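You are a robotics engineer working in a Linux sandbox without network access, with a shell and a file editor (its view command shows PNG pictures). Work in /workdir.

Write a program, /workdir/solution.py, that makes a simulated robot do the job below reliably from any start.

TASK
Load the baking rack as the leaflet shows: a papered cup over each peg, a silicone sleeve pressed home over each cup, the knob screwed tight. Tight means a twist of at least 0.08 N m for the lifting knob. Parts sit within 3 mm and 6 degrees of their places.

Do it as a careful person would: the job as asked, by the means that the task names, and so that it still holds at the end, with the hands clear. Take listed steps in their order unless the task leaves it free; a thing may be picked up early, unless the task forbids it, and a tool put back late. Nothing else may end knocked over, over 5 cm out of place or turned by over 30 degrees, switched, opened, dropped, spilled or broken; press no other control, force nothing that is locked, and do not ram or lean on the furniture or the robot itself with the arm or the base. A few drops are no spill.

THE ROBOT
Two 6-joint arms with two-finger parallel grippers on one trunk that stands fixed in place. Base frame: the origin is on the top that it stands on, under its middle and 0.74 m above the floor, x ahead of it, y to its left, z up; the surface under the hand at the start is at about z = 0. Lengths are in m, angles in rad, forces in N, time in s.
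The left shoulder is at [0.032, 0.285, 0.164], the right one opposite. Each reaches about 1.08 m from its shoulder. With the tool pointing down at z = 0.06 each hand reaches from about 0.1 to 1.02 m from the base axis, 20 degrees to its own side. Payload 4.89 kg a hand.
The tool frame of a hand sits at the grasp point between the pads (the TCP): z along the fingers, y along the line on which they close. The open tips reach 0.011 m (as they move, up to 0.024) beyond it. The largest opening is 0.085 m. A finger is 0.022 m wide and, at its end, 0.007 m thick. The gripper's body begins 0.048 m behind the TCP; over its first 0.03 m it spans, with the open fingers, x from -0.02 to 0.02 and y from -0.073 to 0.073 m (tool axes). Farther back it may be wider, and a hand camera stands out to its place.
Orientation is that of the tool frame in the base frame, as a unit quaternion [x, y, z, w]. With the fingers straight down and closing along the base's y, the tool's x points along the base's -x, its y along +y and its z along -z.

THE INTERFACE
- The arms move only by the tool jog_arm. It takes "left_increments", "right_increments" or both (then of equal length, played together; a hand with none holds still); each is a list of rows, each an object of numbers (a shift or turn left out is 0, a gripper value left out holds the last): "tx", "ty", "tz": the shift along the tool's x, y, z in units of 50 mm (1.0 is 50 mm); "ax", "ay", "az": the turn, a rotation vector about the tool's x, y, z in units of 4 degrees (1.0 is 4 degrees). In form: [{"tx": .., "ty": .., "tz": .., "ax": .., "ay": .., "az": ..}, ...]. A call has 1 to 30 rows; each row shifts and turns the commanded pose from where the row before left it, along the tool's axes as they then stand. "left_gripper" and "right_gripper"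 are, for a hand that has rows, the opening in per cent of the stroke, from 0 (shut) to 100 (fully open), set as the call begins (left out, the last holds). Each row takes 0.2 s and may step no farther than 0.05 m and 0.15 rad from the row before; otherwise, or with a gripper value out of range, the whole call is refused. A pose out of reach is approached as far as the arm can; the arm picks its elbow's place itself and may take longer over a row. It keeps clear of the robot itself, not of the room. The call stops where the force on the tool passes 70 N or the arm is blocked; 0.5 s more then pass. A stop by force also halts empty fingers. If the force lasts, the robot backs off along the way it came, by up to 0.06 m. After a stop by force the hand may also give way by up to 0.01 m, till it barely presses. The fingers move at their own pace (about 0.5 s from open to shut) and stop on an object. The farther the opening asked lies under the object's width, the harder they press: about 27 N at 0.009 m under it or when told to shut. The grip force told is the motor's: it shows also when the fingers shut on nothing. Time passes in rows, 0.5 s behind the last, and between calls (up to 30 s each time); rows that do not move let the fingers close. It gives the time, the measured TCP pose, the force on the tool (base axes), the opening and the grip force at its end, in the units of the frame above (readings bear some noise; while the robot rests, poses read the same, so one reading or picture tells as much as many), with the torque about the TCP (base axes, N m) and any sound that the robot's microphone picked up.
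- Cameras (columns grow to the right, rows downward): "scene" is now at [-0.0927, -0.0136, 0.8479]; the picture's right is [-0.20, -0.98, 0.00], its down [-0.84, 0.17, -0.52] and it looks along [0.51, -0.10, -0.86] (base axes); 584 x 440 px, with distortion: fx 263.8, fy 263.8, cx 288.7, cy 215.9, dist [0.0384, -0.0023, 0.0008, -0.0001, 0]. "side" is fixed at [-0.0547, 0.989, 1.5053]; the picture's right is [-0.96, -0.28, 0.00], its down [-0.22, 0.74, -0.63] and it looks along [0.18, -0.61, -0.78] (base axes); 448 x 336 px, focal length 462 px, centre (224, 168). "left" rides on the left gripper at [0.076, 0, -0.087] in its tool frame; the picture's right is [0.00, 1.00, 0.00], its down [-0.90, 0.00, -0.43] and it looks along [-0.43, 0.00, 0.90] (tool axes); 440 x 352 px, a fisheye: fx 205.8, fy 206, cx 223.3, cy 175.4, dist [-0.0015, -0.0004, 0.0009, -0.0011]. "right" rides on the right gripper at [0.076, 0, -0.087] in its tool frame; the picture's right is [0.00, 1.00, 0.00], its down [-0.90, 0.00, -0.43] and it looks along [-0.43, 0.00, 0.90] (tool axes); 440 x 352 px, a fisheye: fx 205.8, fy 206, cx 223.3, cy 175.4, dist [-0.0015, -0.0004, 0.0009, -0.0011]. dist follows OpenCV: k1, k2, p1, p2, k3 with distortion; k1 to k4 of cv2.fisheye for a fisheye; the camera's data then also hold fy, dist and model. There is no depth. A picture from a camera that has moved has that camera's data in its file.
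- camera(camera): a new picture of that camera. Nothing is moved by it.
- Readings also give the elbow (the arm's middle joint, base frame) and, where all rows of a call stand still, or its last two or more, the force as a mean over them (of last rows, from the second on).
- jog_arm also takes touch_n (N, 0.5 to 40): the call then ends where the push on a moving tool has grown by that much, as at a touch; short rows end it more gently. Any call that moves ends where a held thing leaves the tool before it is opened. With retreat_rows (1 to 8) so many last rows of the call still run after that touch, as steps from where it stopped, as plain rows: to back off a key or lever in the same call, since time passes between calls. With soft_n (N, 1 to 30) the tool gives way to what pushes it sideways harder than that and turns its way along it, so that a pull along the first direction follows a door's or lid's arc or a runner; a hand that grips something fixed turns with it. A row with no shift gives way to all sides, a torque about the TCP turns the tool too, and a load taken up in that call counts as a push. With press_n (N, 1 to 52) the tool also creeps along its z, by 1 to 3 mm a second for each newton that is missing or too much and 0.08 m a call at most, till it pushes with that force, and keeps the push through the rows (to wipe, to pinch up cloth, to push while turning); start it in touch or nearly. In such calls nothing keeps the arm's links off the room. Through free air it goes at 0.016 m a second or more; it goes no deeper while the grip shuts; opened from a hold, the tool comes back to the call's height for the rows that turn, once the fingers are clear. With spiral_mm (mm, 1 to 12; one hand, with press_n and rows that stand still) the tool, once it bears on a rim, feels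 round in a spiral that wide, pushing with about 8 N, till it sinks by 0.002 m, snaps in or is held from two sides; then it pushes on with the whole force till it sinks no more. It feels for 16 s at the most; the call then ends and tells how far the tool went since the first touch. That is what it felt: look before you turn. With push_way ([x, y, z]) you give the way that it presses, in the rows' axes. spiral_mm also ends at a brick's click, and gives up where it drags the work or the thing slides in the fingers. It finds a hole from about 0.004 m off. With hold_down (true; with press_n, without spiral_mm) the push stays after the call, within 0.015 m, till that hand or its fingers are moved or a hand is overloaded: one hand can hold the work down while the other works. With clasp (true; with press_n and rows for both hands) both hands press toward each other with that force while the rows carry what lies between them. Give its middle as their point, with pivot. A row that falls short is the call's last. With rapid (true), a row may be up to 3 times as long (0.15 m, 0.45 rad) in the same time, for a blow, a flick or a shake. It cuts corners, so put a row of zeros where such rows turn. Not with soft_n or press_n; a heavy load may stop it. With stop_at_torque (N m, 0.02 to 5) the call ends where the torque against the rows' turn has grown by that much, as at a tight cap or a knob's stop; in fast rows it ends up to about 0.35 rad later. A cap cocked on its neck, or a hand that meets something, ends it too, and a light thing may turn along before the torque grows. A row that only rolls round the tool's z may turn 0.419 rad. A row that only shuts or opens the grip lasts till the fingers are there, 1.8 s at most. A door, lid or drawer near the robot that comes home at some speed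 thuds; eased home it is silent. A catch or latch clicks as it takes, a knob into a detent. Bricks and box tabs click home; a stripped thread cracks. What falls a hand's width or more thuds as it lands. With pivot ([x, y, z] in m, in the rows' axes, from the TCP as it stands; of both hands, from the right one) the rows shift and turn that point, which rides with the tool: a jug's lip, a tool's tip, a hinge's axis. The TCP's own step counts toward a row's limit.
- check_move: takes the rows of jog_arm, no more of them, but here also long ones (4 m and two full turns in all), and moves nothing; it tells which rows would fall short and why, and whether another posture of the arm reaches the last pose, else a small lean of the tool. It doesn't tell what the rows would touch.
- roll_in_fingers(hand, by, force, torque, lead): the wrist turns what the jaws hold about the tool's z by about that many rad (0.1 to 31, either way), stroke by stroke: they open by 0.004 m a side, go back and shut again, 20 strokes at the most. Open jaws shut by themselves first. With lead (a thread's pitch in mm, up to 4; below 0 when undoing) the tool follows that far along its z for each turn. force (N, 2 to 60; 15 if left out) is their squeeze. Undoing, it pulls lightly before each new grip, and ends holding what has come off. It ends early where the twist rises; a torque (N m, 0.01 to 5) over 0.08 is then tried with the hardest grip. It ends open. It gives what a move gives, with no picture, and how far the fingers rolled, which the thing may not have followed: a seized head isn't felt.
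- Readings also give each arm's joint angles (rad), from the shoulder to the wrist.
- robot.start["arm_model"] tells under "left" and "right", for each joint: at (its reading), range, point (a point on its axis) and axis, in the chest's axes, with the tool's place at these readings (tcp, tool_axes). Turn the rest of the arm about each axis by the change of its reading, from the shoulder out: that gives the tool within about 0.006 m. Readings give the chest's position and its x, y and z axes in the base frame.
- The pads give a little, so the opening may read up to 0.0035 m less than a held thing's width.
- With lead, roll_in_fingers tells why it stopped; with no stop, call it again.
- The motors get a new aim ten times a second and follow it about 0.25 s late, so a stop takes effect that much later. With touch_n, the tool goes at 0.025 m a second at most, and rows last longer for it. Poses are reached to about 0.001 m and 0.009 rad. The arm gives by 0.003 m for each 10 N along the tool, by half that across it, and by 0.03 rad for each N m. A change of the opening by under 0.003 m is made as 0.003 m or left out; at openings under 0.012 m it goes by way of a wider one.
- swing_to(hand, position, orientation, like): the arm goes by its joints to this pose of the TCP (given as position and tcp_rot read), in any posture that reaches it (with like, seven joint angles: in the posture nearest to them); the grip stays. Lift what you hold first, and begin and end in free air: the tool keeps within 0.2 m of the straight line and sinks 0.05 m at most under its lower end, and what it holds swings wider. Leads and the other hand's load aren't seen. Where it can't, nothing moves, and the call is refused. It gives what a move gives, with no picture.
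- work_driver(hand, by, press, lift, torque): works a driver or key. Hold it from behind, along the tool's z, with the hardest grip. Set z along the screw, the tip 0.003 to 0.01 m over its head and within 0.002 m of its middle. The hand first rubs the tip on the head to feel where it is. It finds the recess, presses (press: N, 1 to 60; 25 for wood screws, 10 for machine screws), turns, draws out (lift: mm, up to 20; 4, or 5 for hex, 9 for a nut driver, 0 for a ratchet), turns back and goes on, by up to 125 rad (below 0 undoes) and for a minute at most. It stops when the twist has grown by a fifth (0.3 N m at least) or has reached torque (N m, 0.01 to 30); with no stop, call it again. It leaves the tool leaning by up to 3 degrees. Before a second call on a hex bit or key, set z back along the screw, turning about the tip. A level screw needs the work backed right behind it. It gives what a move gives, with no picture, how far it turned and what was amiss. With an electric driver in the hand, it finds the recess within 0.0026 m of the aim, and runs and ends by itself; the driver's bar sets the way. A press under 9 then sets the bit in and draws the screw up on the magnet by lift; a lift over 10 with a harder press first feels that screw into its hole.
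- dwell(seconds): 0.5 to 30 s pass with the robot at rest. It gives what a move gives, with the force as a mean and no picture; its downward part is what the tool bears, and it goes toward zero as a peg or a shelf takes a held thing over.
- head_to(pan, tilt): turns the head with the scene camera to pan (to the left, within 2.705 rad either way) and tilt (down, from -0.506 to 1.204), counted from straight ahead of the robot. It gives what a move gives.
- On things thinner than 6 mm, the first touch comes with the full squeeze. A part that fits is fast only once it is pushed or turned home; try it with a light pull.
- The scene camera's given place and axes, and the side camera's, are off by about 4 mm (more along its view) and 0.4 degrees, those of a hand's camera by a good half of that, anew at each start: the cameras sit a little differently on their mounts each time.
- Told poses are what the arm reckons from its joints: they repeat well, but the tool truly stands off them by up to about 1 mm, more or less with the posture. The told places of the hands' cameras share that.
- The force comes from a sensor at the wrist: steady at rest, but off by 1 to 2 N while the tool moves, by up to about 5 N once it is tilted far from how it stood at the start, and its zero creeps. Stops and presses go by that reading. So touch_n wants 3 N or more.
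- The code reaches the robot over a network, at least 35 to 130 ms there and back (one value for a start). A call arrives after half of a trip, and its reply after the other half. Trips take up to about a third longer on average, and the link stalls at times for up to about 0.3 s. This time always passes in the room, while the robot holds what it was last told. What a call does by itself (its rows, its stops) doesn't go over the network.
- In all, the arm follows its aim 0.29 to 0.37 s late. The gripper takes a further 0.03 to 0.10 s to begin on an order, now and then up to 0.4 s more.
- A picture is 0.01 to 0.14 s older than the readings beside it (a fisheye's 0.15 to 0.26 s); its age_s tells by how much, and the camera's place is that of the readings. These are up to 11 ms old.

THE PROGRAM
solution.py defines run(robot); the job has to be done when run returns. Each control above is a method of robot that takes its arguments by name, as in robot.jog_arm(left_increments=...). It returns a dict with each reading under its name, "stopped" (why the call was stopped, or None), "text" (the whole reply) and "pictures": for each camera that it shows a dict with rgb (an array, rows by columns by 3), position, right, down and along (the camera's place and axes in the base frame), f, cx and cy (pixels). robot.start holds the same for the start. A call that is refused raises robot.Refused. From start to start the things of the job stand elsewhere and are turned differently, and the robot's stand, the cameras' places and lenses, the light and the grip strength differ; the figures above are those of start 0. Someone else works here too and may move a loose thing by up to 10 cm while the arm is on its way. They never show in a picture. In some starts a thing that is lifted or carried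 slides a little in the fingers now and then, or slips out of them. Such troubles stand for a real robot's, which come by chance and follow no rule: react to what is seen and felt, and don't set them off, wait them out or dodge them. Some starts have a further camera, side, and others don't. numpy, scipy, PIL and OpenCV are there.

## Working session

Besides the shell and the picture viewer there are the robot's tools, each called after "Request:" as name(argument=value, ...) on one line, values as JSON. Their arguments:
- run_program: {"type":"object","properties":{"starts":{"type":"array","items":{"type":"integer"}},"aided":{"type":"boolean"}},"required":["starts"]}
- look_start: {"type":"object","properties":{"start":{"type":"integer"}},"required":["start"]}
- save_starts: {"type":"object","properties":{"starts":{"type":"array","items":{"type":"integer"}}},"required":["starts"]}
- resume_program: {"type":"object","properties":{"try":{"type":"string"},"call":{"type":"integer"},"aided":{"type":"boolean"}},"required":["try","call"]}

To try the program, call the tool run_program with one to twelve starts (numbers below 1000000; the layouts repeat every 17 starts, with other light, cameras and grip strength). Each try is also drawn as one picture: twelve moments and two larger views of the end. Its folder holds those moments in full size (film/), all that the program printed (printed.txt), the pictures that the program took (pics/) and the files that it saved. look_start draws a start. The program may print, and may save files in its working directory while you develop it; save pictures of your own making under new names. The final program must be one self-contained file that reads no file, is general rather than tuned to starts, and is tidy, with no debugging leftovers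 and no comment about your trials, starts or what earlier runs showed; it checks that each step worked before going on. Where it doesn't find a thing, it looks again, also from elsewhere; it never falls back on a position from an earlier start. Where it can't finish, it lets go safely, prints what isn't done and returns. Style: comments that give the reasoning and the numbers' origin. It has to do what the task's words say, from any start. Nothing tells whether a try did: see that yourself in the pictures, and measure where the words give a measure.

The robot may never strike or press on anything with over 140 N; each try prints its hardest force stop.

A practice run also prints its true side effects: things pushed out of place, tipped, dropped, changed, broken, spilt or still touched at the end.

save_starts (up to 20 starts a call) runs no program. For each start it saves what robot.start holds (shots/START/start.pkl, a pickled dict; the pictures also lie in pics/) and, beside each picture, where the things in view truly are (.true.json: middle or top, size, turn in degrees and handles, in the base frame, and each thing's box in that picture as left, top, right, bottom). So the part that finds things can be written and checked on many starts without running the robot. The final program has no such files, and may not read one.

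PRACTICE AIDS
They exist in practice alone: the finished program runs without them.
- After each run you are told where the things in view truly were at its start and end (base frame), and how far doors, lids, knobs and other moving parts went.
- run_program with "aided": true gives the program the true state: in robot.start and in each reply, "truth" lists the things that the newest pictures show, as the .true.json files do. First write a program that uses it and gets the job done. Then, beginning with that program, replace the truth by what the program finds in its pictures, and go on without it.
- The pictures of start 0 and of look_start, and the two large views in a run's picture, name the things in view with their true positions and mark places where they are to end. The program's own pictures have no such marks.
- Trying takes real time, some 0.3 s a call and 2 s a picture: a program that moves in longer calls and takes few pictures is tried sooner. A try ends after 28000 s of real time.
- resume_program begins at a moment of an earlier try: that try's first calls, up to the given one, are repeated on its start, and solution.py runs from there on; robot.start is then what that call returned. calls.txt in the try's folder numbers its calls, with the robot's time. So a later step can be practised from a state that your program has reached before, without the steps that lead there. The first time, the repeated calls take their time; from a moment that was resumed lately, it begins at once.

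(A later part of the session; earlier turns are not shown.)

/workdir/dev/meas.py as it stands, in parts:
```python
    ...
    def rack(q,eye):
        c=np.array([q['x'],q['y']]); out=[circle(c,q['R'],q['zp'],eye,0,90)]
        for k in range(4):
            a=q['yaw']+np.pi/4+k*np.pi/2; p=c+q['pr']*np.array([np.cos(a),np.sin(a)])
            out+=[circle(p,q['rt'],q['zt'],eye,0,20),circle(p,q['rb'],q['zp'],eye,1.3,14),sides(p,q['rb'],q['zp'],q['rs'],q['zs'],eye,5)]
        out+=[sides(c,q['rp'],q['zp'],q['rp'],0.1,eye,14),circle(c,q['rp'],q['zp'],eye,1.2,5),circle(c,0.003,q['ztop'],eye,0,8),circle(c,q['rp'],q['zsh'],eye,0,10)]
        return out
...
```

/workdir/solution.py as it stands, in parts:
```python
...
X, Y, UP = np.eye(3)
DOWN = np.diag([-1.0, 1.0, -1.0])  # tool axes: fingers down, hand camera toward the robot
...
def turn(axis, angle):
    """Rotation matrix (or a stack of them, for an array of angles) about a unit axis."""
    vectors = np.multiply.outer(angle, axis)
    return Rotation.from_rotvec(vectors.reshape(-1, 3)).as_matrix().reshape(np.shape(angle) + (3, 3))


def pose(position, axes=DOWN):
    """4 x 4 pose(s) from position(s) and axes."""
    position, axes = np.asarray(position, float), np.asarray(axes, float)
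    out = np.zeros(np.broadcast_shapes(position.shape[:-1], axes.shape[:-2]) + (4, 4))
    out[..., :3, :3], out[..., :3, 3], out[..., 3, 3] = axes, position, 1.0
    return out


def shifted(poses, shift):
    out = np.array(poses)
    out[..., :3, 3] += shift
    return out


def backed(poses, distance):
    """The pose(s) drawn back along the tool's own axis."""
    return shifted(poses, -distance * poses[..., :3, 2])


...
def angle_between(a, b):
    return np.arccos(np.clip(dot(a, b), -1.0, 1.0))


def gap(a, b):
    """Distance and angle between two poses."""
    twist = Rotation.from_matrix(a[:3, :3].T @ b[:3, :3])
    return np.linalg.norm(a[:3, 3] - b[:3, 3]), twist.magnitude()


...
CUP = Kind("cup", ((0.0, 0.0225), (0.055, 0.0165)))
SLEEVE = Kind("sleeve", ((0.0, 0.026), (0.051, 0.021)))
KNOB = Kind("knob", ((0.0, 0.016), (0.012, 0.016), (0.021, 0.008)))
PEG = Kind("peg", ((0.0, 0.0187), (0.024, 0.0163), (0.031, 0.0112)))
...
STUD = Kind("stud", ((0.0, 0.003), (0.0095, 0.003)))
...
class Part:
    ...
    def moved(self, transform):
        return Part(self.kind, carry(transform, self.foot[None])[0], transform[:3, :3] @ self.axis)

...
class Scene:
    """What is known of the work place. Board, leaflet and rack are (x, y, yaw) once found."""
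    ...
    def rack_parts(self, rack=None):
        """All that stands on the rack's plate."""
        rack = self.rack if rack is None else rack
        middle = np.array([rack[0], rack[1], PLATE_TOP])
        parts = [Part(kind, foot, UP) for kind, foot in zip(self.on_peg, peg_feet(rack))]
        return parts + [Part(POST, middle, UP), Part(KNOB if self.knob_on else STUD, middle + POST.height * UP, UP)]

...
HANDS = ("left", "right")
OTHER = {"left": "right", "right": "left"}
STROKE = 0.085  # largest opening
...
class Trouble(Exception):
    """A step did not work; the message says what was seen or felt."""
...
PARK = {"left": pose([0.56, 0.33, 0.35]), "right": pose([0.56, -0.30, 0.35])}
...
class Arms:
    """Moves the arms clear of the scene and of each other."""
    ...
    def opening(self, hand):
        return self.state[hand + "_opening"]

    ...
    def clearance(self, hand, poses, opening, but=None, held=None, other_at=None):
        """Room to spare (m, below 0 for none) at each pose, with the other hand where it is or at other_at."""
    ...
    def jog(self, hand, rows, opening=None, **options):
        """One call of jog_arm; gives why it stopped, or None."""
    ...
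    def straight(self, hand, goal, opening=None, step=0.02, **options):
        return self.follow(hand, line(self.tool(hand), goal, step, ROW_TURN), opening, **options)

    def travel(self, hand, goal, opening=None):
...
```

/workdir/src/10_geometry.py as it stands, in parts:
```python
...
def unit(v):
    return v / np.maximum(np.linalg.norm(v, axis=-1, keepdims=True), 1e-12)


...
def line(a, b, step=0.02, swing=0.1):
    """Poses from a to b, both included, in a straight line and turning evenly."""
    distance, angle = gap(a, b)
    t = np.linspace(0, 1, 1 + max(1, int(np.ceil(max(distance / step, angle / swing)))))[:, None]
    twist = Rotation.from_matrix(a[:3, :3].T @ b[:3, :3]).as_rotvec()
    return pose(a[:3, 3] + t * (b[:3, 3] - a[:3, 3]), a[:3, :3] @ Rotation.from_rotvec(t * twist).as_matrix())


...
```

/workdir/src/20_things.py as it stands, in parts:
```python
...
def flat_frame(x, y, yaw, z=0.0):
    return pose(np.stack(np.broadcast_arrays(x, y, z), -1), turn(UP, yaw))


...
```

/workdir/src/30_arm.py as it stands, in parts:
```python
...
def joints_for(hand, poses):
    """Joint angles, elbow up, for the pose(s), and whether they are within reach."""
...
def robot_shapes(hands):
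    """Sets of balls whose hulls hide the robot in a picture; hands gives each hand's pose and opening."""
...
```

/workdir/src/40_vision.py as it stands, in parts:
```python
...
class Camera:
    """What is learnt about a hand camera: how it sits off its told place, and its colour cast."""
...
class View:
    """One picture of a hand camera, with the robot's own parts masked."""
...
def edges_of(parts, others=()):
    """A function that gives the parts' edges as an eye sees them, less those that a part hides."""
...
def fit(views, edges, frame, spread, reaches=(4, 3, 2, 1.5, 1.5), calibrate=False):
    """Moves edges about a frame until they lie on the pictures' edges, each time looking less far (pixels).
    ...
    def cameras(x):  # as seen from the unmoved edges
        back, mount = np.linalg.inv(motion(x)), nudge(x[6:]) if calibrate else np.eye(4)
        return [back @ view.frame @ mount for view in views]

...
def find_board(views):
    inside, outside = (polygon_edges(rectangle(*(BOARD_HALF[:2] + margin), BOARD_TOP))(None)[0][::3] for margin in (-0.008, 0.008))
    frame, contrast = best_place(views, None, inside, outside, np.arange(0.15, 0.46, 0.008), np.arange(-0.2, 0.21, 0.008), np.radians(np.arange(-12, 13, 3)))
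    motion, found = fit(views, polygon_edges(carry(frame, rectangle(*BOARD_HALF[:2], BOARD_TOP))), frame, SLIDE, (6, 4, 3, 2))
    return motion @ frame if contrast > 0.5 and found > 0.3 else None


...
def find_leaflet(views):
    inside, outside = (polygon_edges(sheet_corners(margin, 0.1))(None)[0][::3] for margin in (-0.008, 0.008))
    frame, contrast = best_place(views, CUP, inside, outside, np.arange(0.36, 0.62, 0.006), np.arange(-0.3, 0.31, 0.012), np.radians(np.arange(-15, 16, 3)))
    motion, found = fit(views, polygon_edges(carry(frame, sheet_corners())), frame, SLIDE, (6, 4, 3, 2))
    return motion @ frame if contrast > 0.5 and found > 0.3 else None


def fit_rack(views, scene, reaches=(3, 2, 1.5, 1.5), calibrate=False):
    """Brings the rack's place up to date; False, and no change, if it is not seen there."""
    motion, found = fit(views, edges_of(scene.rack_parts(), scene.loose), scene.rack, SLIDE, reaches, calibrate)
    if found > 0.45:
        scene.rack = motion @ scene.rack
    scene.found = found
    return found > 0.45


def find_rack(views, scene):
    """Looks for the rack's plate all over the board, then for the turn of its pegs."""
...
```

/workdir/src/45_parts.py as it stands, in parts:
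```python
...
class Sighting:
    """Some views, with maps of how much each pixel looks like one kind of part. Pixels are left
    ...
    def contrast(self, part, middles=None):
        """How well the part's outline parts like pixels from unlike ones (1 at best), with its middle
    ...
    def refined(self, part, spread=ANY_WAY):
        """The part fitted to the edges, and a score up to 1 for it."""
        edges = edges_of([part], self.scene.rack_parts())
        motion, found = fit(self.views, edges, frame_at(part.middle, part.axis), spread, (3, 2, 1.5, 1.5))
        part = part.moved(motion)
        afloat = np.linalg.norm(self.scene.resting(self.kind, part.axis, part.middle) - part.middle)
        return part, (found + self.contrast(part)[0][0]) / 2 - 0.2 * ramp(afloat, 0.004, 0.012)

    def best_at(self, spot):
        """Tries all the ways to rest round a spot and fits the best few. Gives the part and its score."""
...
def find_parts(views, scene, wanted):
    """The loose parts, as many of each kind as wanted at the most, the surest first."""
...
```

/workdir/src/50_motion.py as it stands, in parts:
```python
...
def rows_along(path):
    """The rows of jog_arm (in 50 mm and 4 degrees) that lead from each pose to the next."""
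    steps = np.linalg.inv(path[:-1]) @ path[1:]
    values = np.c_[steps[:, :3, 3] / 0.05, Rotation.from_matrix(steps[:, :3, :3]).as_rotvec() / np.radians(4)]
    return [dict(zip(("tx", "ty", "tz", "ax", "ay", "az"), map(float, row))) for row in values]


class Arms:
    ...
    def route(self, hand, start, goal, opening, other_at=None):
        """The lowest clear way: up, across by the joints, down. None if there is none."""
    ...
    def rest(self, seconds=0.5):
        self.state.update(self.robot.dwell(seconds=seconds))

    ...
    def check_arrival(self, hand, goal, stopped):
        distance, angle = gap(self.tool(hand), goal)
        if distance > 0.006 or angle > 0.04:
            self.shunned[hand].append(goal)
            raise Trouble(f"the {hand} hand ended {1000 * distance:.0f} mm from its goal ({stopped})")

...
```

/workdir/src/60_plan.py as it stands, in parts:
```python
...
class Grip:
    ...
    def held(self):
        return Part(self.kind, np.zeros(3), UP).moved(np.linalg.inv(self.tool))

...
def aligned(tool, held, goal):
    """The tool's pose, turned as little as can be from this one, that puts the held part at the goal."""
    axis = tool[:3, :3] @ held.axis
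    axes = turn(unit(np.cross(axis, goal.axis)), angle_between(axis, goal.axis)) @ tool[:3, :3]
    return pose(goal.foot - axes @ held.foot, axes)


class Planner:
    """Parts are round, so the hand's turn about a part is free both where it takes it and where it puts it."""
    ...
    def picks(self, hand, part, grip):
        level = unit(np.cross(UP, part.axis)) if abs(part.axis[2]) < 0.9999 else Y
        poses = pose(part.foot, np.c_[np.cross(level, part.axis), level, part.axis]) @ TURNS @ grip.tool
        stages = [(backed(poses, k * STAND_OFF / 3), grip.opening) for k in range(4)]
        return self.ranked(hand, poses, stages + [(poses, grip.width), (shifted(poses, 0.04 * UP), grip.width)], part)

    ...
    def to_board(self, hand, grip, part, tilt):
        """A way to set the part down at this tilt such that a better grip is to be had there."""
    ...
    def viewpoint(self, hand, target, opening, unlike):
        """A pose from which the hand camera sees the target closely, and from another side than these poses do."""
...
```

```bash
cd /workdir && cat > src/70_job.py <<'E'


# ------------------------------------------------------------------ the job

# Where the left hand looks over the top from (x, y, z, turn in degrees); the right one does the mirror
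# image. The first two show all of it; the others are added when something has not been found.
LOOKOUTS = [(0.34, 0.33, 0.30, 0), (0.30, 0.10, 0.28, 0), (0.33, 0.16, 0.24, 150), (0.33, 0.36, 0.22, 70),
            (0.36, 0.25, 0.20, -70), (0.46, 0.38, 0.33, 0), (0.25, 0.06, 0.20, -120)]
# How a held part may have slid (m) or turned (rad), along and about the tool's axes.
IN_JAWS = np.array([0.003, 0.0003, 0.004, 0.01, 0.1, 1e-6])
IN_PINCH = np.array([0.003, 0.002, 0.004, 0.05, 0.1, 0.05])
TOUCH = 4.0  # N; the sensor is off by 1 to 2 N on the move
TRIES = 14  # mishaps that are made good before giving up


class Job:
    def __init__(self, robot):
        self.robot, self.scene = robot, Scene()
        self.arms = Arms(robot, self.scene)
        self.planner = Planner(self.arms, self.scene)
        self.cameras = {hand: Camera() for hand in HANDS}
        self.home = [False] * 4  # for each peg, whether its sleeve has snapped home
        self.tight = False

    # ---- looking

    def look(self, hand):
        self.arms.rest()  # the picture is up to 0.26 s old, and the arm runs 0.37 s late
        picture = self.robot.camera(camera=hand)["pictures"][hand]
        return View(picture, self.cameras[hand], robot_shapes({h: (self.arms.tool(h), self.arms.opening(h)) for h in HANDS}))

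    def look_round(self, hand, lookouts):
        views = []
        for x, y, z, angle in lookouts:
            side = 1 if hand == "left" else -1
            at = pose([x, side * y, z], turn(UP, side * np.radians(angle)) @ DOWN)
            if self.arms.clearance(hand, at[None], STROKE, other_at=PARK[OTHER[hand]])[0] > 0:
                self.arms.travel(hand, at, STROKE)
                views.append(self.look(hand))
        return views

    def calibrate(self, hand, views):
        """Three close views of the rack from different sides fix how the camera sits on the hand."""
        target, seen_from = self.scene.rack[:3, 3] + 0.065 * UP, [self.arms.tool(hand)]
        for _ in range(3):
            seen_from.append(self.planner.viewpoint(hand, target, STROKE, seen_from))
            self.arms.travel(hand, seen_from[-1], STROKE)
            views.append(self.look(hand))
        if not fit_rack(views, self.scene, (5, 4, 3, 2, 1.5, 1.5), calibrate=True):
            raise Trouble("the rack was not where it had been seen")
        log("mount", hand, self.cameras[hand].mount[:3, 3], self.scene.rack[:2, 3], self.scene.found)

    def get_bearings(self):
        """Finds the board, the leaflet and the rack, calibrates the cameras and finds the parts."""
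        scene, views = self.scene, {}
        for hand in sorted(HANDS, key=lambda h: -abs(self.arms.tool(h)[1, 3])):  # the outer one makes room first
            self.arms.travel(hand, PARK[hand], STROKE)
        for hand in HANDS:
            views[hand] = self.look_round(hand, LOOKOUTS[:2])
            for lookout in LOOKOUTS[2:] + [None]:
                scene.board, scene.leaflet = find_board(views[hand]), find_leaflet(views[hand])
                if scene.board is not None and scene.leaflet is not None and find_rack(views[hand], scene):
                    break
                if lookout is None:
                    raise Trouble("the board, the leaflet or the rack is not to be seen")
                views[hand] += self.look_round(hand, [lookout])
            self.calibrate(hand, views[hand])
        views = views["left"] + views["right"]
        scene.board, scene.leaflet = (frame if better is None else better for frame, better in
                                      ((scene.board, find_board(views)), (scene.leaflet, find_leaflet(views))))
        scene.loose = find_parts(views, scene, self.missing())
        log("parts", scene.loose)

    def missing(self):
        """How many parts of each kind are not on the rack yet."""
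        on_peg = self.scene.on_peg
        return {CUP: on_peg.count(PEG), SLEEVE: 4 - on_peg.count(SLEEVE), KNOB: int(self.scene.on_post is STUD)}

    def survey(self):
        """Looks over the top anew, and from further places until all the parts are found."""
        views, scene = [], self.scene
        for lookouts in (LOOKOUTS[:2], LOOKOUTS[2:4], LOOKOUTS[4:]):
            for hand in sorted(HANDS, key=lambda h: -gap(self.arms.tool(h), PARK[h])[0]):
                views += self.look_round(hand, lookouts)
            if not fit_rack(views, scene) and not find_rack(views, scene):
                continue
            scene.loose = find_parts(views, scene, self.missing())
            log("parts", scene.loose)
            if len(scene.loose) == sum(self.missing().values()):
                return

    # ---- taking and putting

    def approach(self, part):
        """Looks at a part closely from two sides, the second time from right before the grip."""
        scene, plan, seen = self.scene, self.planner.plan(part), []
        for _ in range(4):
            hand, before = plan.hand, backed(plan.pick, STAND_OFF)
            seen = [(h, tool, view) for h, tool, view in seen if h == hand and gap(tool, before)[1] > 0.6][-1:]
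            for at in ([] if seen else [self.planner.viewpoint(hand, part.middle, plan.grip.opening, [before])]) + [before]:
                self.arms.travel(hand, at, plan.grip.opening)
                seen.append((hand, at, self.look(hand)))
            views = [view for _, _, view in seen]
            found, score = Sighting(views, scene, part.kind).best_at(part.middle)
            still_there, judged = Sighting(views[-1:], scene, part.kind).contrast(found)
            log("close", found, score, still_there, judged)
            if score < SEEN or (judged[0] > 0.3 and still_there[0] < 0.3):
                raise Trouble(f"the {part.kind.name} is not where it was seen")
            part.foot, part.axis = found.foot, found.axis
            plan = self.planner.plan(part)
            distance, angle = gap(self.arms.tool(hand), backed(plan.pick, STAND_OFF))
            if plan.hand == hand and distance < 0.04 and angle < 0.6:
                return plan
        self.arms.travel(plan.hand, backed(plan.pick, STAND_OFF), plan.grip.opening)
        return plan

    def close_on(self, hand, grip, at):
        """Goes in along the tool, feeling the way, and shuts; backs out if the part is not there as planned."""
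        arms = self.arms
        arms.straight(hand, backed(at, 0.045), grip.opening)
        stopped = arms.straight(hand, at, step=0.005, touch_n=TOUCH + 1)
        try:
            if not stopped or gap(arms.tool(hand), at)[0] > 0.003:
                arms.check_arrival(hand, at, stopped)
            arms.grip(hand, 0.0)
            log("grip", hand, grip.kind.name, np.degrees(grip.pitch), arms.opening(hand), stopped)
            if not 0.6 * grip.width < arms.opening(hand) < grip.width + (0.03 if grip.kind is SLEEVE and not grip.fits else 0.006):
                raise Trouble(f"the fingers shut to {1000 * arms.opening(hand):.0f} mm on the {grip.kind.name}")
        except Trouble:
            self.let_go(hand, grip.opening)
            raise

    def let_go(self, hand, opening):
        self.arms.held[hand] = None
        self.arms.grip(hand, opening)
        self.arms.straight(hand, backed(self.arms.tool(hand), STAND_OFF))

    def hover(self, hand, grip, place, seat):
        """Holds the part over its goal and looks how it lies in the fingers now, and where the rack is.
        Gives the tool's pose for putting it there."""
        arms, scene = self.arms, self.scene
        under = None if seat is None else scene.rack_parts()[seat]
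        goal, rise = arms.held[hand].moved(place), 0.04 if under is None else under.kind.height + 0.02
        arms.travel(hand, shifted(place, rise * UP))
        view, tool = self.look(hand), arms.tool(hand)
        part = arms.held[hand].moved(tool)
        if not (grip.kind is SLEEVE and not grip.fits):  # squashed, a sleeve has no shape to go by
            motion, found = fit([view], edges_of([part]), pose(part.middle, tool[:3, :3]), IN_PINCH if grip.kind is SLEEVE else IN_JAWS, (8, 6, 4, 3, 2, 2))
            log("held", found, (part.moved(motion).foot - part.foot) @ tool[:3, :3], np.degrees(angle_between(part.moved(motion).axis, part.axis)), arms.opening(hand))
            part = part.moved(motion) if found > 0.4 else part
            arms.held[hand] = part.moved(np.linalg.inv(tool))
        if under is not None:
            seen = fit_rack([view], scene, hidden_by=[part])
            log("rack", scene.rack[:2, 3], np.degrees(np.arctan2(scene.rack[1, 0], scene.rack[0, 0])), scene.found)
            goal = Part(grip.kind, scene.rack_parts()[seat].foot, UP)
        place = aligned(tool, arms.held[hand], goal)
        arms.straight(hand, shifted(place, rise * UP))
        return place

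    def lower(self, hand, place, beyond=0.005):
        """Lowers the tool until it feels a touch; gives how far over the pose that was, or None for no touch."""
        arms = self.arms
        stopped = None
        if arms.tool(hand)[2, 3] > place[2, 3] + 0.012:
            stopped = arms.straight(hand, shifted(place, 0.008 * UP), step=0.004, touch_n=TOUCH)
        stopped = stopped or arms.straight(hand, shifted(place, -beyond * UP), step=0.0012, touch_n=TOUCH)
        over = arms.tool(hand)[2, 3] - place[2, 3]
        log("lower", over, bool(stopped), arms.state[hand + "_contact_force"])
        return over if stopped else None

    def set_down(self, hand, grip, place):
        place = self.hover(hand, grip, place, None)
        self.lower(hand, place, beyond=0.008)
        part = self.arms.held[hand].moved(self.arms.tool(hand))
        self.let_go(hand, grip.opening)
        self.scene.loose.append(part)

    def move_part(self, part):
        """Takes a loose part and puts it on the rack, or where it can be taken better."""
        plan, arms = self.approach(part), self.arms
        hand, grip = plan.hand, plan.grip
        log("plan", hand, np.degrees(grip.pitch), plan.seat)
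        self.close_on(hand, grip, plan.pick)
        self.scene.loose.remove(part)
        arms.held[hand] = grip.held
        try:
            arms.straight(hand, shifted(plan.pick, 0.04 * UP), step=0.01)
            if plan.seat is None:
                self.set_down(hand, grip, plan.place)
            else:
                {CUP: self.fit_cup, SLEEVE: self.fit_sleeve, KNOB: self.fit_knob}[part.kind](plan)
        except Trouble:
            self.put_aside(hand, grip)
            raise

    def put_aside(self, hand, grip):
        """Sets down on the board what a hand still holds."""
        if self.arms.held[hand] is not None:
            part = self.arms.held[hand].moved(self.arms.tool(hand))
            way = self.planner.to_board(hand, grip, part, 0.0 if grip.pitch < MOST_LEAN else ON_SIDE[part.kind])
            if way:
                self.set_down(hand, grip, way[1])

    # ---- the leaflet's steps

    def fit_cup(self, plan):
        hand = plan.hand
        place = self.hover(hand, plan.grip, plan.place, plan.seat)
        over = self.lower(hand, place)
        if over is not None and over > 0.012:  # lower than that, the peg is well inside and guides it home
            self.arms.straight(hand, shifted(place, 0.05 * UP))
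            raise Trouble(f"the cup stuck {1000 * over:.0f} mm over its seat")
        self.let_go(hand, plan.grip.opening)
        self.scene.on_peg[plan.seat] = CUP

    def fit_sleeve(self, plan):
        hand = plan.hand
        place = self.hover(hand, plan.grip, plan.place, plan.seat)
        over = self.lower(hand, shifted(place, 0.018 * UP))  # the finger in the sleeve meets the cup's top
        if over is None or over > 0.012:
            self.arms.straight(hand, shifted(place, 0.075 * UP))
            raise Trouble("the sleeve did not go over the cup as it should")
        self.arms.heard = ""
        self.let_go(hand, 0.018)
        self.scene.on_peg[plan.seat] = SLEEVE

    def press_sleeve(self, seat):
        arms, sleeve = self.arms, self.scene.rack_parts()[seat]
        ways = [(cost + (hand != self.busy_hand()), hand, at) for hand in HANDS for cost, at in self.planner.picks(hand, sleeve, SLEEVE_PRESS)[:1]]
        if not ways:
            raise Trouble("no room to press a sleeve home")
        _, hand, at = min(ways, key=lambda way: way[0])
        arms.travel(hand, backed(at, STAND_OFF), SLEEVE_PRESS.opening)
        view = self.look(hand)
        fit_rack([view], self.scene)
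        log("rack", self.scene.rack[:2, 3], self.scene.found, Sighting([view], self.scene, SLEEVE).refined(sleeve))
        at = shifted(at, self.scene.rack_parts()[seat].foot - sleeve.foot)
        self.close_on(hand, SLEEVE_PRESS, at)
        for force in (22, 32):  # it goes home at 12 to 18 N
            if "snap" not in arms.heard:
                arms.jog(hand, [{}] * 8, press_n=force)
                log("press", force, arms.heard, arms.tool(hand)[2, 3] - at[2, 3])
        self.home[seat] = "snap" in arms.heard
        arms.heard = ""
        self.let_go(hand, SLEEVE_PRESS.opening)
        if not self.home[seat]:
            raise Trouble("a sleeve did not snap home")

    def busy_hand(self):
        return max(HANDS, key=lambda hand: gap(self.arms.tool(hand), PARK[hand])[0])

    def fit_knob(self, plan):
        hand, arms = plan.hand, self.arms
        place = self.hover(hand, plan.grip, plan.place, plan.seat)
        knob_test(self, plan, place)

    # ---- all of it

    def undone(self):
        on_peg = self.scene.on_peg
        steps = [(on_peg.count(PEG), "cups not on their pegs"), (self.home.count(False), "sleeves not pressed home"), (not self.tight, "knob not tight")]
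        return [f"{count:d} {what}" for count, what in steps if count]

    def next_step(self):
        scene = self.scene
        for seat in range(4):
            if scene.on_peg[seat] is SLEEVE and not self.home[seat]:
                return self.press_sleeve(seat)
        kind = next(kind for kind, count in self.missing().items() if count)
        parts = [part for part in scene.loose if part.kind is kind]
        if not parts:
            raise Trouble(f"no loose {kind.name} is to be seen")
        # Upright ones near the rack go first, which makes room for the awkward ones.
        self.move_part(min(parts, key=lambda part: np.linalg.norm(part.middle - scene.rack[:3, 3]) + part.tilt))

    def work(self):
        self.get_bearings()
        mishaps = 0
        while self.undone():
            try:
                self.next_step()
            except Trouble as trouble:
                print(f"Looking again: {trouble}.")
                mishaps += 1
                if mishaps > TRIES:
                    raise
                self.survey()


def run(robot):
    job = Job(robot)
    try:
        job.work()
    except Trouble as trouble:
        print(f"Giving up: {trouble}.")
    for hand in HANDS:
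        job.arms.travel(hand, PARK[hand], STROKE)
    print("Not done: " + ", ".join(job.undone()) + "." if job.undone() else "The rack is loaded.")
E
python - <<'E'
s=open('src/40_vision.py').read()
s=s.replace("def fit_rack(views, scene, reaches=(3, 2, 1.5, 1.5), calibrate=False):","def fit_rack(views, scene, reaches=(4, 3, 2, 1.5, 1.5), calibrate=False, hidden_by=()):")
s=s.replace("edges_of(scene.rack_parts(), scene.loose), scene.rack","edges_of(scene.rack_parts(), [*scene.loose, *hidden_by]), scene.rack")
open('src/40_vision.py','w').write(s)
E
cat > dev/log.py <<'E'


# ---- development only
import pickle, time
_J = {}
def _fmt(a):
    if isinstance(a, Part): return f"<{a.kind.name} {np.round(a.middle*1000).astype(int).tolist()} {np.degrees(a.tilt):.0f}d {getattr(a,'score',0):.2f}>"
    if isinstance(a, (list, tuple)): return "[" + " ".join(map(_fmt, a)) + "]"
    if isinstance(a, np.ndarray): return "[" + " ".join(f"{v:.4g}" for v in np.round(a.ravel(), 4)) + "]"
    if isinstance(a, (float, np.floating)): return f"{round(float(a),4):.4g}"
    return str(a)[:70]
def log(*a):
    j = _J.get('job')
    with open('log.txt', 'a') as f: print(f"{j.arms.state['time']:.0f}s c{_J['calls']} p{len(_J['shots'])}", *map(_fmt, a), file=f)
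class _Spy:
    def __init__(s, r): s._r = r
    def __getattr__(s, n):
        v = getattr(s._r, n)
        if not callable(v) or n == 'Refused': return v
        def f(**k):
            _J['calls'] += 1; r = v(**k)
            if n == 'camera':
                j = _J['job']; sc = j.scene; h = k['camera']
                _J['shots'].append(dict(cam=h, pic=r['pictures'][h], truth=r.get('truth'), state={a: b for a, b in j.arms.state.items() if a not in ('pictures', 'text', 'truth', 'arm_model')},
                    mount=j.cameras[h].mount, hue=j.cameras[h].board_hue, board=sc.board, leaflet=sc.leaflet, rack=sc.rack, on_peg=[x.name for x in sc.on_peg], on_post=sc.on_post.name,
                    loose=[(p.kind.name, p.foot, p.axis) for p in sc.loose], held=j.arms.held[h] and (j.arms.held[h].kind.name, j.arms.held[h].foot, j.arms.held[h].axis)))
                _J['truth'] = r.get('truth')
            return r
        return f
_run, _init, _print = run, Job.__init__, print
def _init2(s, robot): _init(s, robot); _J['job'] = s
Job.__init__ = _init2
def print(*a, **k):
    if 'file' not in k: log('!!', *[x[i:i+70] for x in map(str,a) for i in range(0,len(x),70)])
    _print(*a, **k)
def run(robot):
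    _J.update(calls=0, shots=[])
    try: _run(_Spy(robot))
    finally: pickle.dump(_J['shots'], open('shots.pkl', 'wb'))
E
cat > dev/knobtest.py <<'E'

def knob_test(job, plan, place):
    hand, arms = plan.hand, job.arms
    for d in ((0,0),(1,0),(2,0),(3,0),(4,0),(0,2),(0,-2),(-2,0),(0,0)):
        p = shifted(place, np.r_[d,0]/1000)
        arms.straight(hand, shifted(p, 0.016*UP)); log('offset', d)
        job.lower(hand, shifted(p, 0.006*UP))
        arms.straight(hand, shifted(arms.tool(hand), 0.009*UP))
        v = job.look(hand); fit_rack([v], job.scene, hidden_by=[arms.held[hand].moved(arms.tool(hand))]); log('rack', job.scene.rack[:2,3], job.scene.found,[t['centre'] for t in _J['truth'] or [] if t['name'].endswith(('rack','knob'))])
        place = aligned(arms.tool(hand), arms.held[hand], Part(KNOB, job.scene.rack_parts()[4].foot, UP))
    job.lower(hand, shifted(place, 0.006*UP))
    raise SystemExit
E
cat > build.sh <<'E'
#!/bin/sh
cd /workdir; cat src/*.py "$@" > solution.py; python -m py_compile solution.py
E
chmod +x build.sh; ./build.sh dev/log.py dev/knobtest.py; wc -l solution.py
```

```text
1409 solution.py
```

Request:
run_program(starts=[0], aided=true)

```text
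start 0: the program ran to its end; ended at 722 s after 437 calls; force stops 0; side effects: bake knob is still touched; picture: runs/010_start0/film.png
truly, at the start (base frame, m): papered shot cup middle [0.206, 0.29, 0.039], turned 83.0 degrees; papered shot cup middle [0.173, 0.187, 0.033], turned 163.0 degrees; papered shot cup middle [0.35, 0.322, 0.039], turned -124.0 degrees; papered shot cup middle [0.337, 0.241, 0.039], turned -60.0 degrees; silicone sleeve middle [0.24, -0.15, 0.037], turned -170.0 degrees; silicone sleeve middle [0.452, -0.087, 0.026], turned -127.0 degrees; silicone sleeve middle [0.33, -0.358, 0.026], turned -92.0 degrees; silicone sleeve middle [0.446, -0.268, 0.032], turned 160.0 degrees; lifting knob middle [0.231, -0.347, 0.011], turned -10.0 degrees; baking rack leaflet middle [0.618, -0.069, 0.133], turned -91.0 degrees; baking rack middle [0.31, 0.0, 0.061], turned -90.0 degrees; baking work board middle [0.31, 0.0, 0.006], turned -90.0 degrees
truly, at the end (base frame, m): papered shot cup middle [0.272, 0.036, 0.048], turned -51.0 degrees; papered shot cup middle [0.273, -0.04, 0.048], turned 25.0 degrees; papered shot cup middle [0.348, -0.038, 0.048], turned 162.0 degrees; papered shot cup middle [0.348, 0.036, 0.048], turned -135.0 degrees; silicone sleeve middle [0.273, -0.04, 0.046], turned -154.0 degrees; silicone sleeve middle [0.348, -0.038, 0.046], turned 172.0 degrees; silicone sleeve middle [0.272, 0.036, 0.046], turned -46.0 degrees; silicone sleeve middle [0.348, 0.036, 0.046], turned -131.0 degrees; lifting knob middle [0.31, -0.002, 0.118], turned 22.0 degrees; baking rack middle [0.31, -0.002, 0.061], turned -90.0 degrees; baking work board middle [0.31, 0.0, 0.006], turned -90.0 degrees; baking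 rack leaflet middle [0.618, -0.069, 0.133], turned -91.0 degrees
Looking again: the right hand ended 26 mm from its goal (None).
Looking again: the right hand ended 53 mm from its goal (None).
Looking again: the right hand ended 60 mm from its goal (None).
Looking again: the cup slipped out of the left hand.
Looking again: no clear way for the right hand.
```

```bash
cd /workdir && cat runs/010_start0/log.txt | cut -c1-330
```

```text
24s c17 p5 mount left [-0.0008 0.0004 -0.0016] [0.3095 0.0001] 0.7269
47s c33 p10 mount right [0.0004 0.0016 0.0028] [0.3106 -0.0006] 0.8226
47s c33 p10 parts [<cup [174, 187, 34] 16d 0.85> <cup [206, 290, 39] 0d 0.83> <sleeve [447, -269, 32] 18d 0.81> <cup [337, 241, 39] 0d 0.78> <knob [232, -347, 14] 19d 0.77> <sleeve [241, -151, 37] 0d 0.77> <cup [350, 322, 38] 0d 0.70> <sleeve [453, -88, 26] 0d 0.69>]
72s c40 p12 close <cup [337, 241, 39] 0d 0.00> 0.7808 [0.909] [1]
72s c40 p12 plan left 0 0
78s c43 p12 grip left cup 0 0.0391 None
83s c47 p13 held 0.7203 [-0.0021 -0.0001 -0.0018] 3.998 0.0391
83s c47 p13 rack [0.3096 -0.0001] -0.1672 0.6267
89s c50 p13 lower 0.0022 True [0 0.3 1.5]
107s c59 p15 close <cup [206, 289, 38] 0d 0.00> 0.8681 [0.871] [0.6782]
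107s c59 p15 plan right 0 1
112s c63 p15 !! Looking again: the right hand ended 26 mm from its goal (None).
131s c76 p19 parts [<cup [173, 188, 34] 16d 0.87> <knob [232, -348, 10] 0d 0.80> <cup [350, 322, 38] 0d 0.79> <sleeve [448, -269, 31] 17d 0.75> <cup [206, 290, 38] 0d 0.73> <sleeve [241, -151, 37] 0d 0.69> <sleeve [453, -88, 26] 0d 0.67>]
146s c83 p21 parts [<cup [173, 188, 34] 15d 0.86> <cup [206, 290, 39] 0d 0.79> <sleeve [448, -269, 31] 16d 0.78> <knob [232, -348, 10] 0d 0.77> <cup [350, 322, 38] 0d 0.77> <sleeve [453, -88, 26] 0d 0.70> <sleeve [241, -151, 37] 0d 0.69> <sleeve [331, -359, 26] 0d 0.64>]
164s c89 p23 close <cup [206, 289, 39] 0d 0.00> 0.8663 [0.8663] [0.6547]
164s c89 p23 plan right 0 1
168s c93 p23 !! Looking again: the right hand ended 53 mm from its goal (None).
187s c106 p27 parts [<cup [173, 188, 33] 15d 0.86> <knob [232, -347, 13] 17d 0.80> <cup [350, 322, 39] 0d 0.78> <sleeve [447, -269, 31] 17d 0.75> <sleeve [240, -151, 37] 0d 0.70> <sleeve [453, -87, 26] 0d 0.66> <cup [206, 291, 39] 0d 0.66>]
204s c113 p29 parts [<cup [173, 188, 34] 15d 0.85> <cup [206, 290, 39] 0d 0.81> <cup [350, 322, 38] 0d 0.79> <knob [232, -347, 13] 15d 0.78> <sleeve [447, -269, 31] 16d 0.78> <sleeve [240, -151, 37] 0d 0.70> <sleeve [453, -87, 26] 0d 0.70> <sleeve [331, -359, 25] 0d 0.62>]
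222s c119 p31 close <cup [206, 289, 39] 0d 0.00> 0.8666 [0.8677] [0.6795]
222s c119 p31 plan right 0 1
226s c123 p31 !! Looking again: the right hand ended 60 mm from its goal (None).
246s c136 p35 parts [<cup [173, 188, 34] 16d 0.87> <cup [351, 322, 38] 0d 0.83> <knob [232, -347, 13] 16d 0.82> <sleeve [448, -269, 31] 18d 0.75> <cup [206, 291, 38] 0d 0.71> <sleeve [241, -151, 37] 0d 0.70> <sleeve [453, -87, 26] 0d 0.66>]
262s c143 p37 parts [<cup [173, 188, 34] 15d 0.86> <cup [350, 322, 38] 0d 0.81> <cup [206, 290, 39] 0d 0.81> <knob [232, -347, 12] 12d 0.79> <sleeve [448, -269, 31] 17d 0.78> <sleeve [453, -87, 26] 0d 0.70> <sleeve [241, -151, 37] 0d 0.69> <sleeve [331, -359, 26] 0d 0.63>]
282s c150 p39 close <cup [206, 290, 39] 0d 0.00> 0.8344 [0.8769] [0.8983]
282s c150 p39 plan left 15 1
287s c153 p39 grip left cup 15 0.0388 None
289s c154 p39 !! Looking again: the cup slipped out of the left hand.
306s c167 p43 parts [<cup [173, 188, 34] 15d 0.86> <cup [350, 322, 39] 0d 0.81> <knob [232, -347, 13] 16d 0.80> <sleeve [448, -269, 31] 18d 0.76> <sleeve [241, -151, 37] 0d 0.69> <cup [205, 291, 38] 0d 0.69> <sleeve [453, -88, 26] 0d 0.67>]
322s c174 p45 parts [<cup [173, 188, 34] 15d 0.85> <cup [205, 291, 39] 0d 0.81> <cup [350, 322, 39] 0d 0.80> <knob [232, -347, 13] 14d 0.79> <sleeve [448, -269, 31] 16d 0.78> <sleeve [453, -87, 26] 0d 0.70> <sleeve [241, -151, 37] 0d 0.69> <sleeve [331, -359, 26] 0d 0.64>]
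336s c180 p47 close <cup [205, 290, 39] 0d 0.00> 0.847 [0.8767] [0.8909]
336s c180 p47 plan left 15 1
341s c183 p47 grip left cup 15 0.0388 None
347s c187 p48 held 0.6468 [-0.001 0 0.0017] 1.295 0.0388
347s c187 p48 rack [0.3095 0.0004] 0.2603 0.5527
354s c190 p48 lower 0.0013 True [2.9 -1.2 0.2]
365s c198 p50 close <cup [349, 321, 39] 0d 0.00> 0.8199 [0.8714] [1]
365s c198 p50 plan left 0 3
370s c201 p50 grip left cup 0 0.0388 None
377s c205 p51 held 0.7655 [-0.002 0 0.002] 1.2 0.0388
377s c205 p51 rack [0.3098 0.0003] -0.0125 0.6893
384s c208 p51 lower -0.0024 True [0.2 -0.7 1]
397s c216 p53 close <cup [173, 188, 33] 15d 0.00> 0.717 [0.6841] [0.9417]
397s c216 p53 plan left 15 2
403s c219 p53 grip left cup 15 0.0388 None
410s c223 p54 held 0.5506 [0.0025 0.0001 0.0008] 2.471 0.0388
410s c223 p54 rack [0.3093 -0.0002] 0.0571 0.6918
415s c226 p54 lower 0.0046 True [0 1.4 0.4]
426s c234 p56 close <sleeve [239, -150, 37] 0d 0.00> 0.8714 [0.8439] [0.9952]
426s c234 p56 plan left 5.6 2
430s c237 p56 grip left sleeve 5.6 0.0061 None
435s c241 p57 held 0.8144 [-0.0004 0.0003 -0.001] 1.565 0.0061
435s c241 p57 rack [0.3093 -0.0002] -0.1945 0.7382
442s c244 p57 lower 0.0004 True [0.4 0.1 1.4]
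446s c249 p58 rack [0.3094 -0.0004] 0.8104 [<sleeve [272, -39, 47] 1d 0.00> 0.3113]
452s c252 p58 grip left sleeve 0 0.0441 None
454s c253 p58 press 22        snap -0.0002
468s c262 p60 close <sleeve [453, -87, 25] 0d 0.00> 0.8775 [0.738] [0.997]
468s c262 p60 plan right 5.6 3
473s c265 p60 grip right sleeve 5.6 0.0065 None
479s c269 p61 held 0.842 [-0.0012 0.0004 -0.0005] 0.9594 0.0065
479s c269 p61 rack [0.3111 -0.0004] 0.5521 0.8347
485s c272 p61 lower 0.0003 True [-0.5 0.2 0.5]
490s c277 p62 rack [0.3109 -0.0006] 0.8828 [<sleeve [349, -37, 48] 0d 0.00> 0.2963]
496s c280 p62 grip right sleeve 0 0.0435 None
498s c281 p62 press 22        snap -0.0007
509s c289 p64 close <sleeve [331, -359, 26] 0d 0.00> 0.9078 [0.8038] [0.9804]
509s c289 p64 plan right 5.6 1
514s c292 p64 grip right sleeve 5.6 0.0061 None
521s c296 p65 held 0.8249 [-0.0011 -0.0006 -0.0078] 1.53 0.0055
521s c296 p65 rack [0.3111 -0.0009] 0.6437 0.8597
526s c299 p65 lower 0.0074 True [0.8 -0.3 0.1]
531s c304 p66 rack [0.3113 -0.0005] 0.8891 [<sleeve [273, 37, 47] 0d 0.00> 0.2813]
537s c307 p66 grip right sleeve 0 0.0441 None
539s c308 p66 press 22        snap -0.0005
549s c316 p68 close <sleeve [448, -269, 31] 16d 0.00> 0.9056 [0.8591] [0.9866]
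549s c316 p68 plan right 5.6 0
554s c319 p68 grip right sleeve 5.6 0.0061 None
559s c323 p69 held 0.8276 [0.0002 -0.0017 -0.0003] 1.979 0.0061
559s c323 p69 rack [0.3112 -0.0002] 0.4019 0.8708
566s c326 p69 lower -0.0002 True [0.8 0 0.4]
571s c331 p70 rack [0.3111 -0.0002] 0.764 [<sleeve [350, 37, 47] 0d 0.00> 0.2681]
576s c334 p70 grip right sleeve 0 0.0441 None
578s c335 p70 press 22        snap -0.0011
581s c337 p70 !! Looking again: no clear way for the right hand.
598s c350 p74 parts [<knob [232, -347, 13] 17d 0.79>]
612s c357 p76 close <knob [232, -348, 11] 0d 0.00> 0.6996 [0.4701] [1]
627s c364 p78 close <knob [231, -347, 10] 0d 0.00> 0.7495 [0.6779] [1]
627s c364 p78 plan left 15 None
632s c367 p78 grip left knob 15 0.0315 None
636s c371 p79 held 0.6725 [-0.0013 -0 -0.001] 1.164 0.0315
642s c374 p79 lower 0.0006 True [0.2 -0.6 1.3]
659s c383 p81 close <knob [252, -260, 21] 0d 0.00> 0.789 [0.5899] [1]
659s c383 p81 plan right 0 4
664s c386 p81 grip right knob 0 0.0325 None
670s c390 p82 held 0.4166 [-0.0008 -0.0002 -0] 3.63 0.0325
670s c390 p82 rack [0.311 0.0001] 0.4209 0.831
672s c392 p82 offset [0 0]
674s c393 p82 lower 0.0002 True [-0.8 -0.3 -0.2]
676s c396 p83 rack [0.3112 0] 0.7759 [[0.31 -0.001 0.128] [0.31 0 0.061]]
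677s c397 p83 offset [1 0]
680s c398 p83 lower 0.0026 True [-0.5 0 0.7]
682s c401 p84 rack [0.3111 0] 0.7688 [[0.312 -0.001 0.13] [0.31 0 0.061]]
683s c402 p84 offset [2 0]
685s c403 p84 lower 0.0027 True [-0.3 -0.2 0.7]
687s c406 p85 rack [0.3111 0.0001] 0.7923 [[0.313 -0.001 0.131] [0.31 0 0.061]]
688s c407 p85 offset [3 0]
690s c408 p85 lower 0.0031 True [0.6 -0.1 0.4]
692s c411 p86 rack [0.3112 0] 0.775 [[0.313 -0.001 0.13] [0.31 0 0.061]]
693s c412 p86 offset [4 0]
696s c413 p86 lower 0.003 True [-0.1 0 0.5]
698s c416 p87 rack [0.3109 0.0003] 0.7501 [[0.314 -0.001 0.13] [0.31 0 0.061]]
698s c417 p87 offset [0 2]
701s c418 p87 lower 0.0008 True [-0.2 -2.3 -0.3]
703s c421 p88 rack [0.311 -0.0001] 0.8231 [[0.31 0.001 0.129] [0.31 0 0.061]]
704s c422 p88 offset [0 -2]
706s c423 p88 lower 0.003 True [-0.1 0 0.7]
708s c426 p89 rack [0.3111 0.0002] 0.8058 [[0.31 -0.003 0.13] [0.31 0 0.061]]
709s c427 p89 offset [-2 0]
712s c428 p89 lower 0.0007 True [3.1 0.8 -0.5]
714s c431 p90 rack [0.3107 -0.0002] 0.8144 [[0.308 -0.001 0.129] [0.31 0 0.061]]
715s c432 p90 offset [0 0]
718s c433 p90 lower -0.0008 True [0.1 0.5 0.5]
720s c436 p91 rack [0.3105 -0.0017] 0.797 [[0.311 -0.001 0.127] [0.31 -0.002 0.061]]
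722s c437 p91 lower -0.0008 True [0 0.2 0.2]
```

View /workdir/runs/010_start0/film.png

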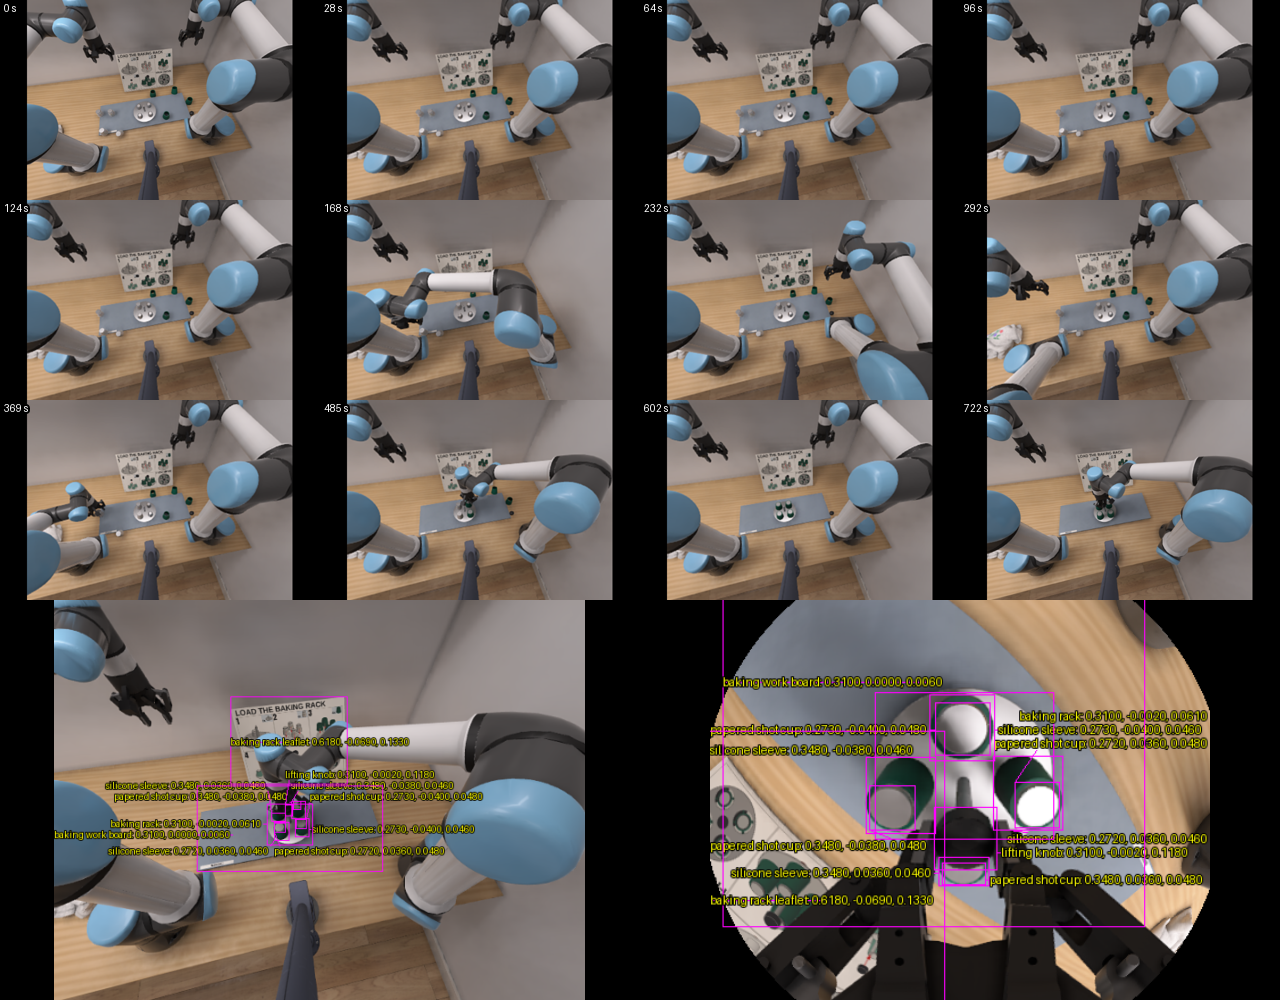

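```bash
cd /workdir && cat > dev/cm.py <<'E'

import pickle
def run(robot):
    sc=Scene(); sc.FAR=2; sc.leaflet=flat_frame(1.5,0.,0.); A=Arms(robot,sc); rng=np.random.default_rng(0); out=[]
    for h in HANDS: A.travel(h,PARK[h])
    n=0
    while n<260:
        h=HANDS[n%2]
        p=np.array([rng.uniform(.08,.32),rng.uniform(-.4,.4),rng.uniform(.04,.16)])
        R=turn(UP,rng.uniform(-3.14,3.14))@turn(Y,rng.uniform(-.9,.9)*(rng.random()<.6))@DOWN
        g=pose(p,R); 
        if not joints_for(h,g)[1]: continue
        s=shifted(g,unit(np.array([rng.uniform(0,1),rng.uniform(-.5,.5)-np.sign(p[1])*.5,rng.uniform(0,1)]))*.14)
        c=A.clearance(h,np.array([s,g]),.085)
        if c[0]<0.008 or c[1]>0.015: continue
        path=A.route(h,A.tool(h),s,.085)
        if path is None: continue
        path=path[np.unique(np.linspace(0,len(path)-1,12).round().astype(int))]
        path=np.concatenate([path,line(s,g,.14/17.5)[1:]])
        try: r=robot.check_move(**{h+'_increments':rows_along(path)})
        except robot.Refused as e: print(e); n+=1; continue
        out.append((h,path,r['text'])); n+=1
    pickle.dump(out,open('cm.pkl','wb'))
    for o in out[:5]: print(len(o[1])-1,o[2][:330])
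E
./build.sh dev/cm.py
```

```text
(no output)
```

Request:
run_program(starts=[0], aided=true)

```text
start 0: the program ran to its end; ended at 21 s after 262 calls; force stops 0; side effects: none; picture: runs/011_start0/film.png
truly, at the start (base frame, m): papered shot cup middle [0.206, 0.29, 0.039], turned 83.0 degrees; papered shot cup middle [0.173, 0.187, 0.033], turned 163.0 degrees; papered shot cup middle [0.35, 0.322, 0.039], turned -124.0 degrees; papered shot cup middle [0.337, 0.241, 0.039], turned -60.0 degrees; silicone sleeve middle [0.24, -0.15, 0.037], turned -170.0 degrees; silicone sleeve middle [0.452, -0.087, 0.026], turned -127.0 degrees; silicone sleeve middle [0.33, -0.358, 0.026], turned -92.0 degrees; silicone sleeve middle [0.446, -0.268, 0.032], turned 160.0 degrees; lifting knob middle [0.231, -0.347, 0.011], turned -10.0 degrees; baking rack leaflet middle [0.618, -0.069, 0.133], turned -91.0 degrees; baking rack middle [0.31, 0.0, 0.061], turned -90.0 degrees; baking work board middle [0.31, 0.0, 0.006], turned -90.0 degrees
truly, at the end (base frame, m): papered shot cup middle [0.206, 0.29, 0.039], turned 83.0 degrees; papered shot cup middle [0.173, 0.187, 0.033], turned 163.0 degrees; papered shot cup middle [0.35, 0.322, 0.039], turned -124.0 degrees; papered shot cup middle [0.337, 0.241, 0.039], turned -60.0 degrees; silicone sleeve middle [0.24, -0.15, 0.037], turned -170.0 degrees; silicone sleeve middle [0.452, -0.087, 0.026], turned -127.0 degrees; silicone sleeve middle [0.33, -0.358, 0.026], turned -92.0 degrees; silicone sleeve middle [0.446, -0.268, 0.032], turned 160.0 degrees; lifting knob middle [0.231, -0.347, 0.011], turned -10.0 degrees; baking rack leaflet middle [0.618, -0.069, 0.133], turned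 -91.0 degrees
29 every row is in reach
29 right hand would fall short: row 27, 28, 29 (row 27: the arm would meet the other arm; short by 0.007 m and 0.0 rad; no clear posture reaches the last pose from here)
29 left hand would fall short: row 18, 19, 20, 21, 22, 23, 24, 25, 26, 27, 28, 29 (row 18: the arm would meet the other arm; short by 0.004 m and 0.0 rad; no clear posture reaches the last pose from here; it does with the tool turned by [-0.262, 0.454, 0.0] rad about the base axes)
29 every row is in reach
29 left hand would fall short: row 29 (row 29: the arm would meet the other arm; short by 0.005 m and 0.0 rad; no clear posture reaches the last pose from here; it does with the tool turned by [-0.192, -0.105, -0.14] rad about the base axes)
```

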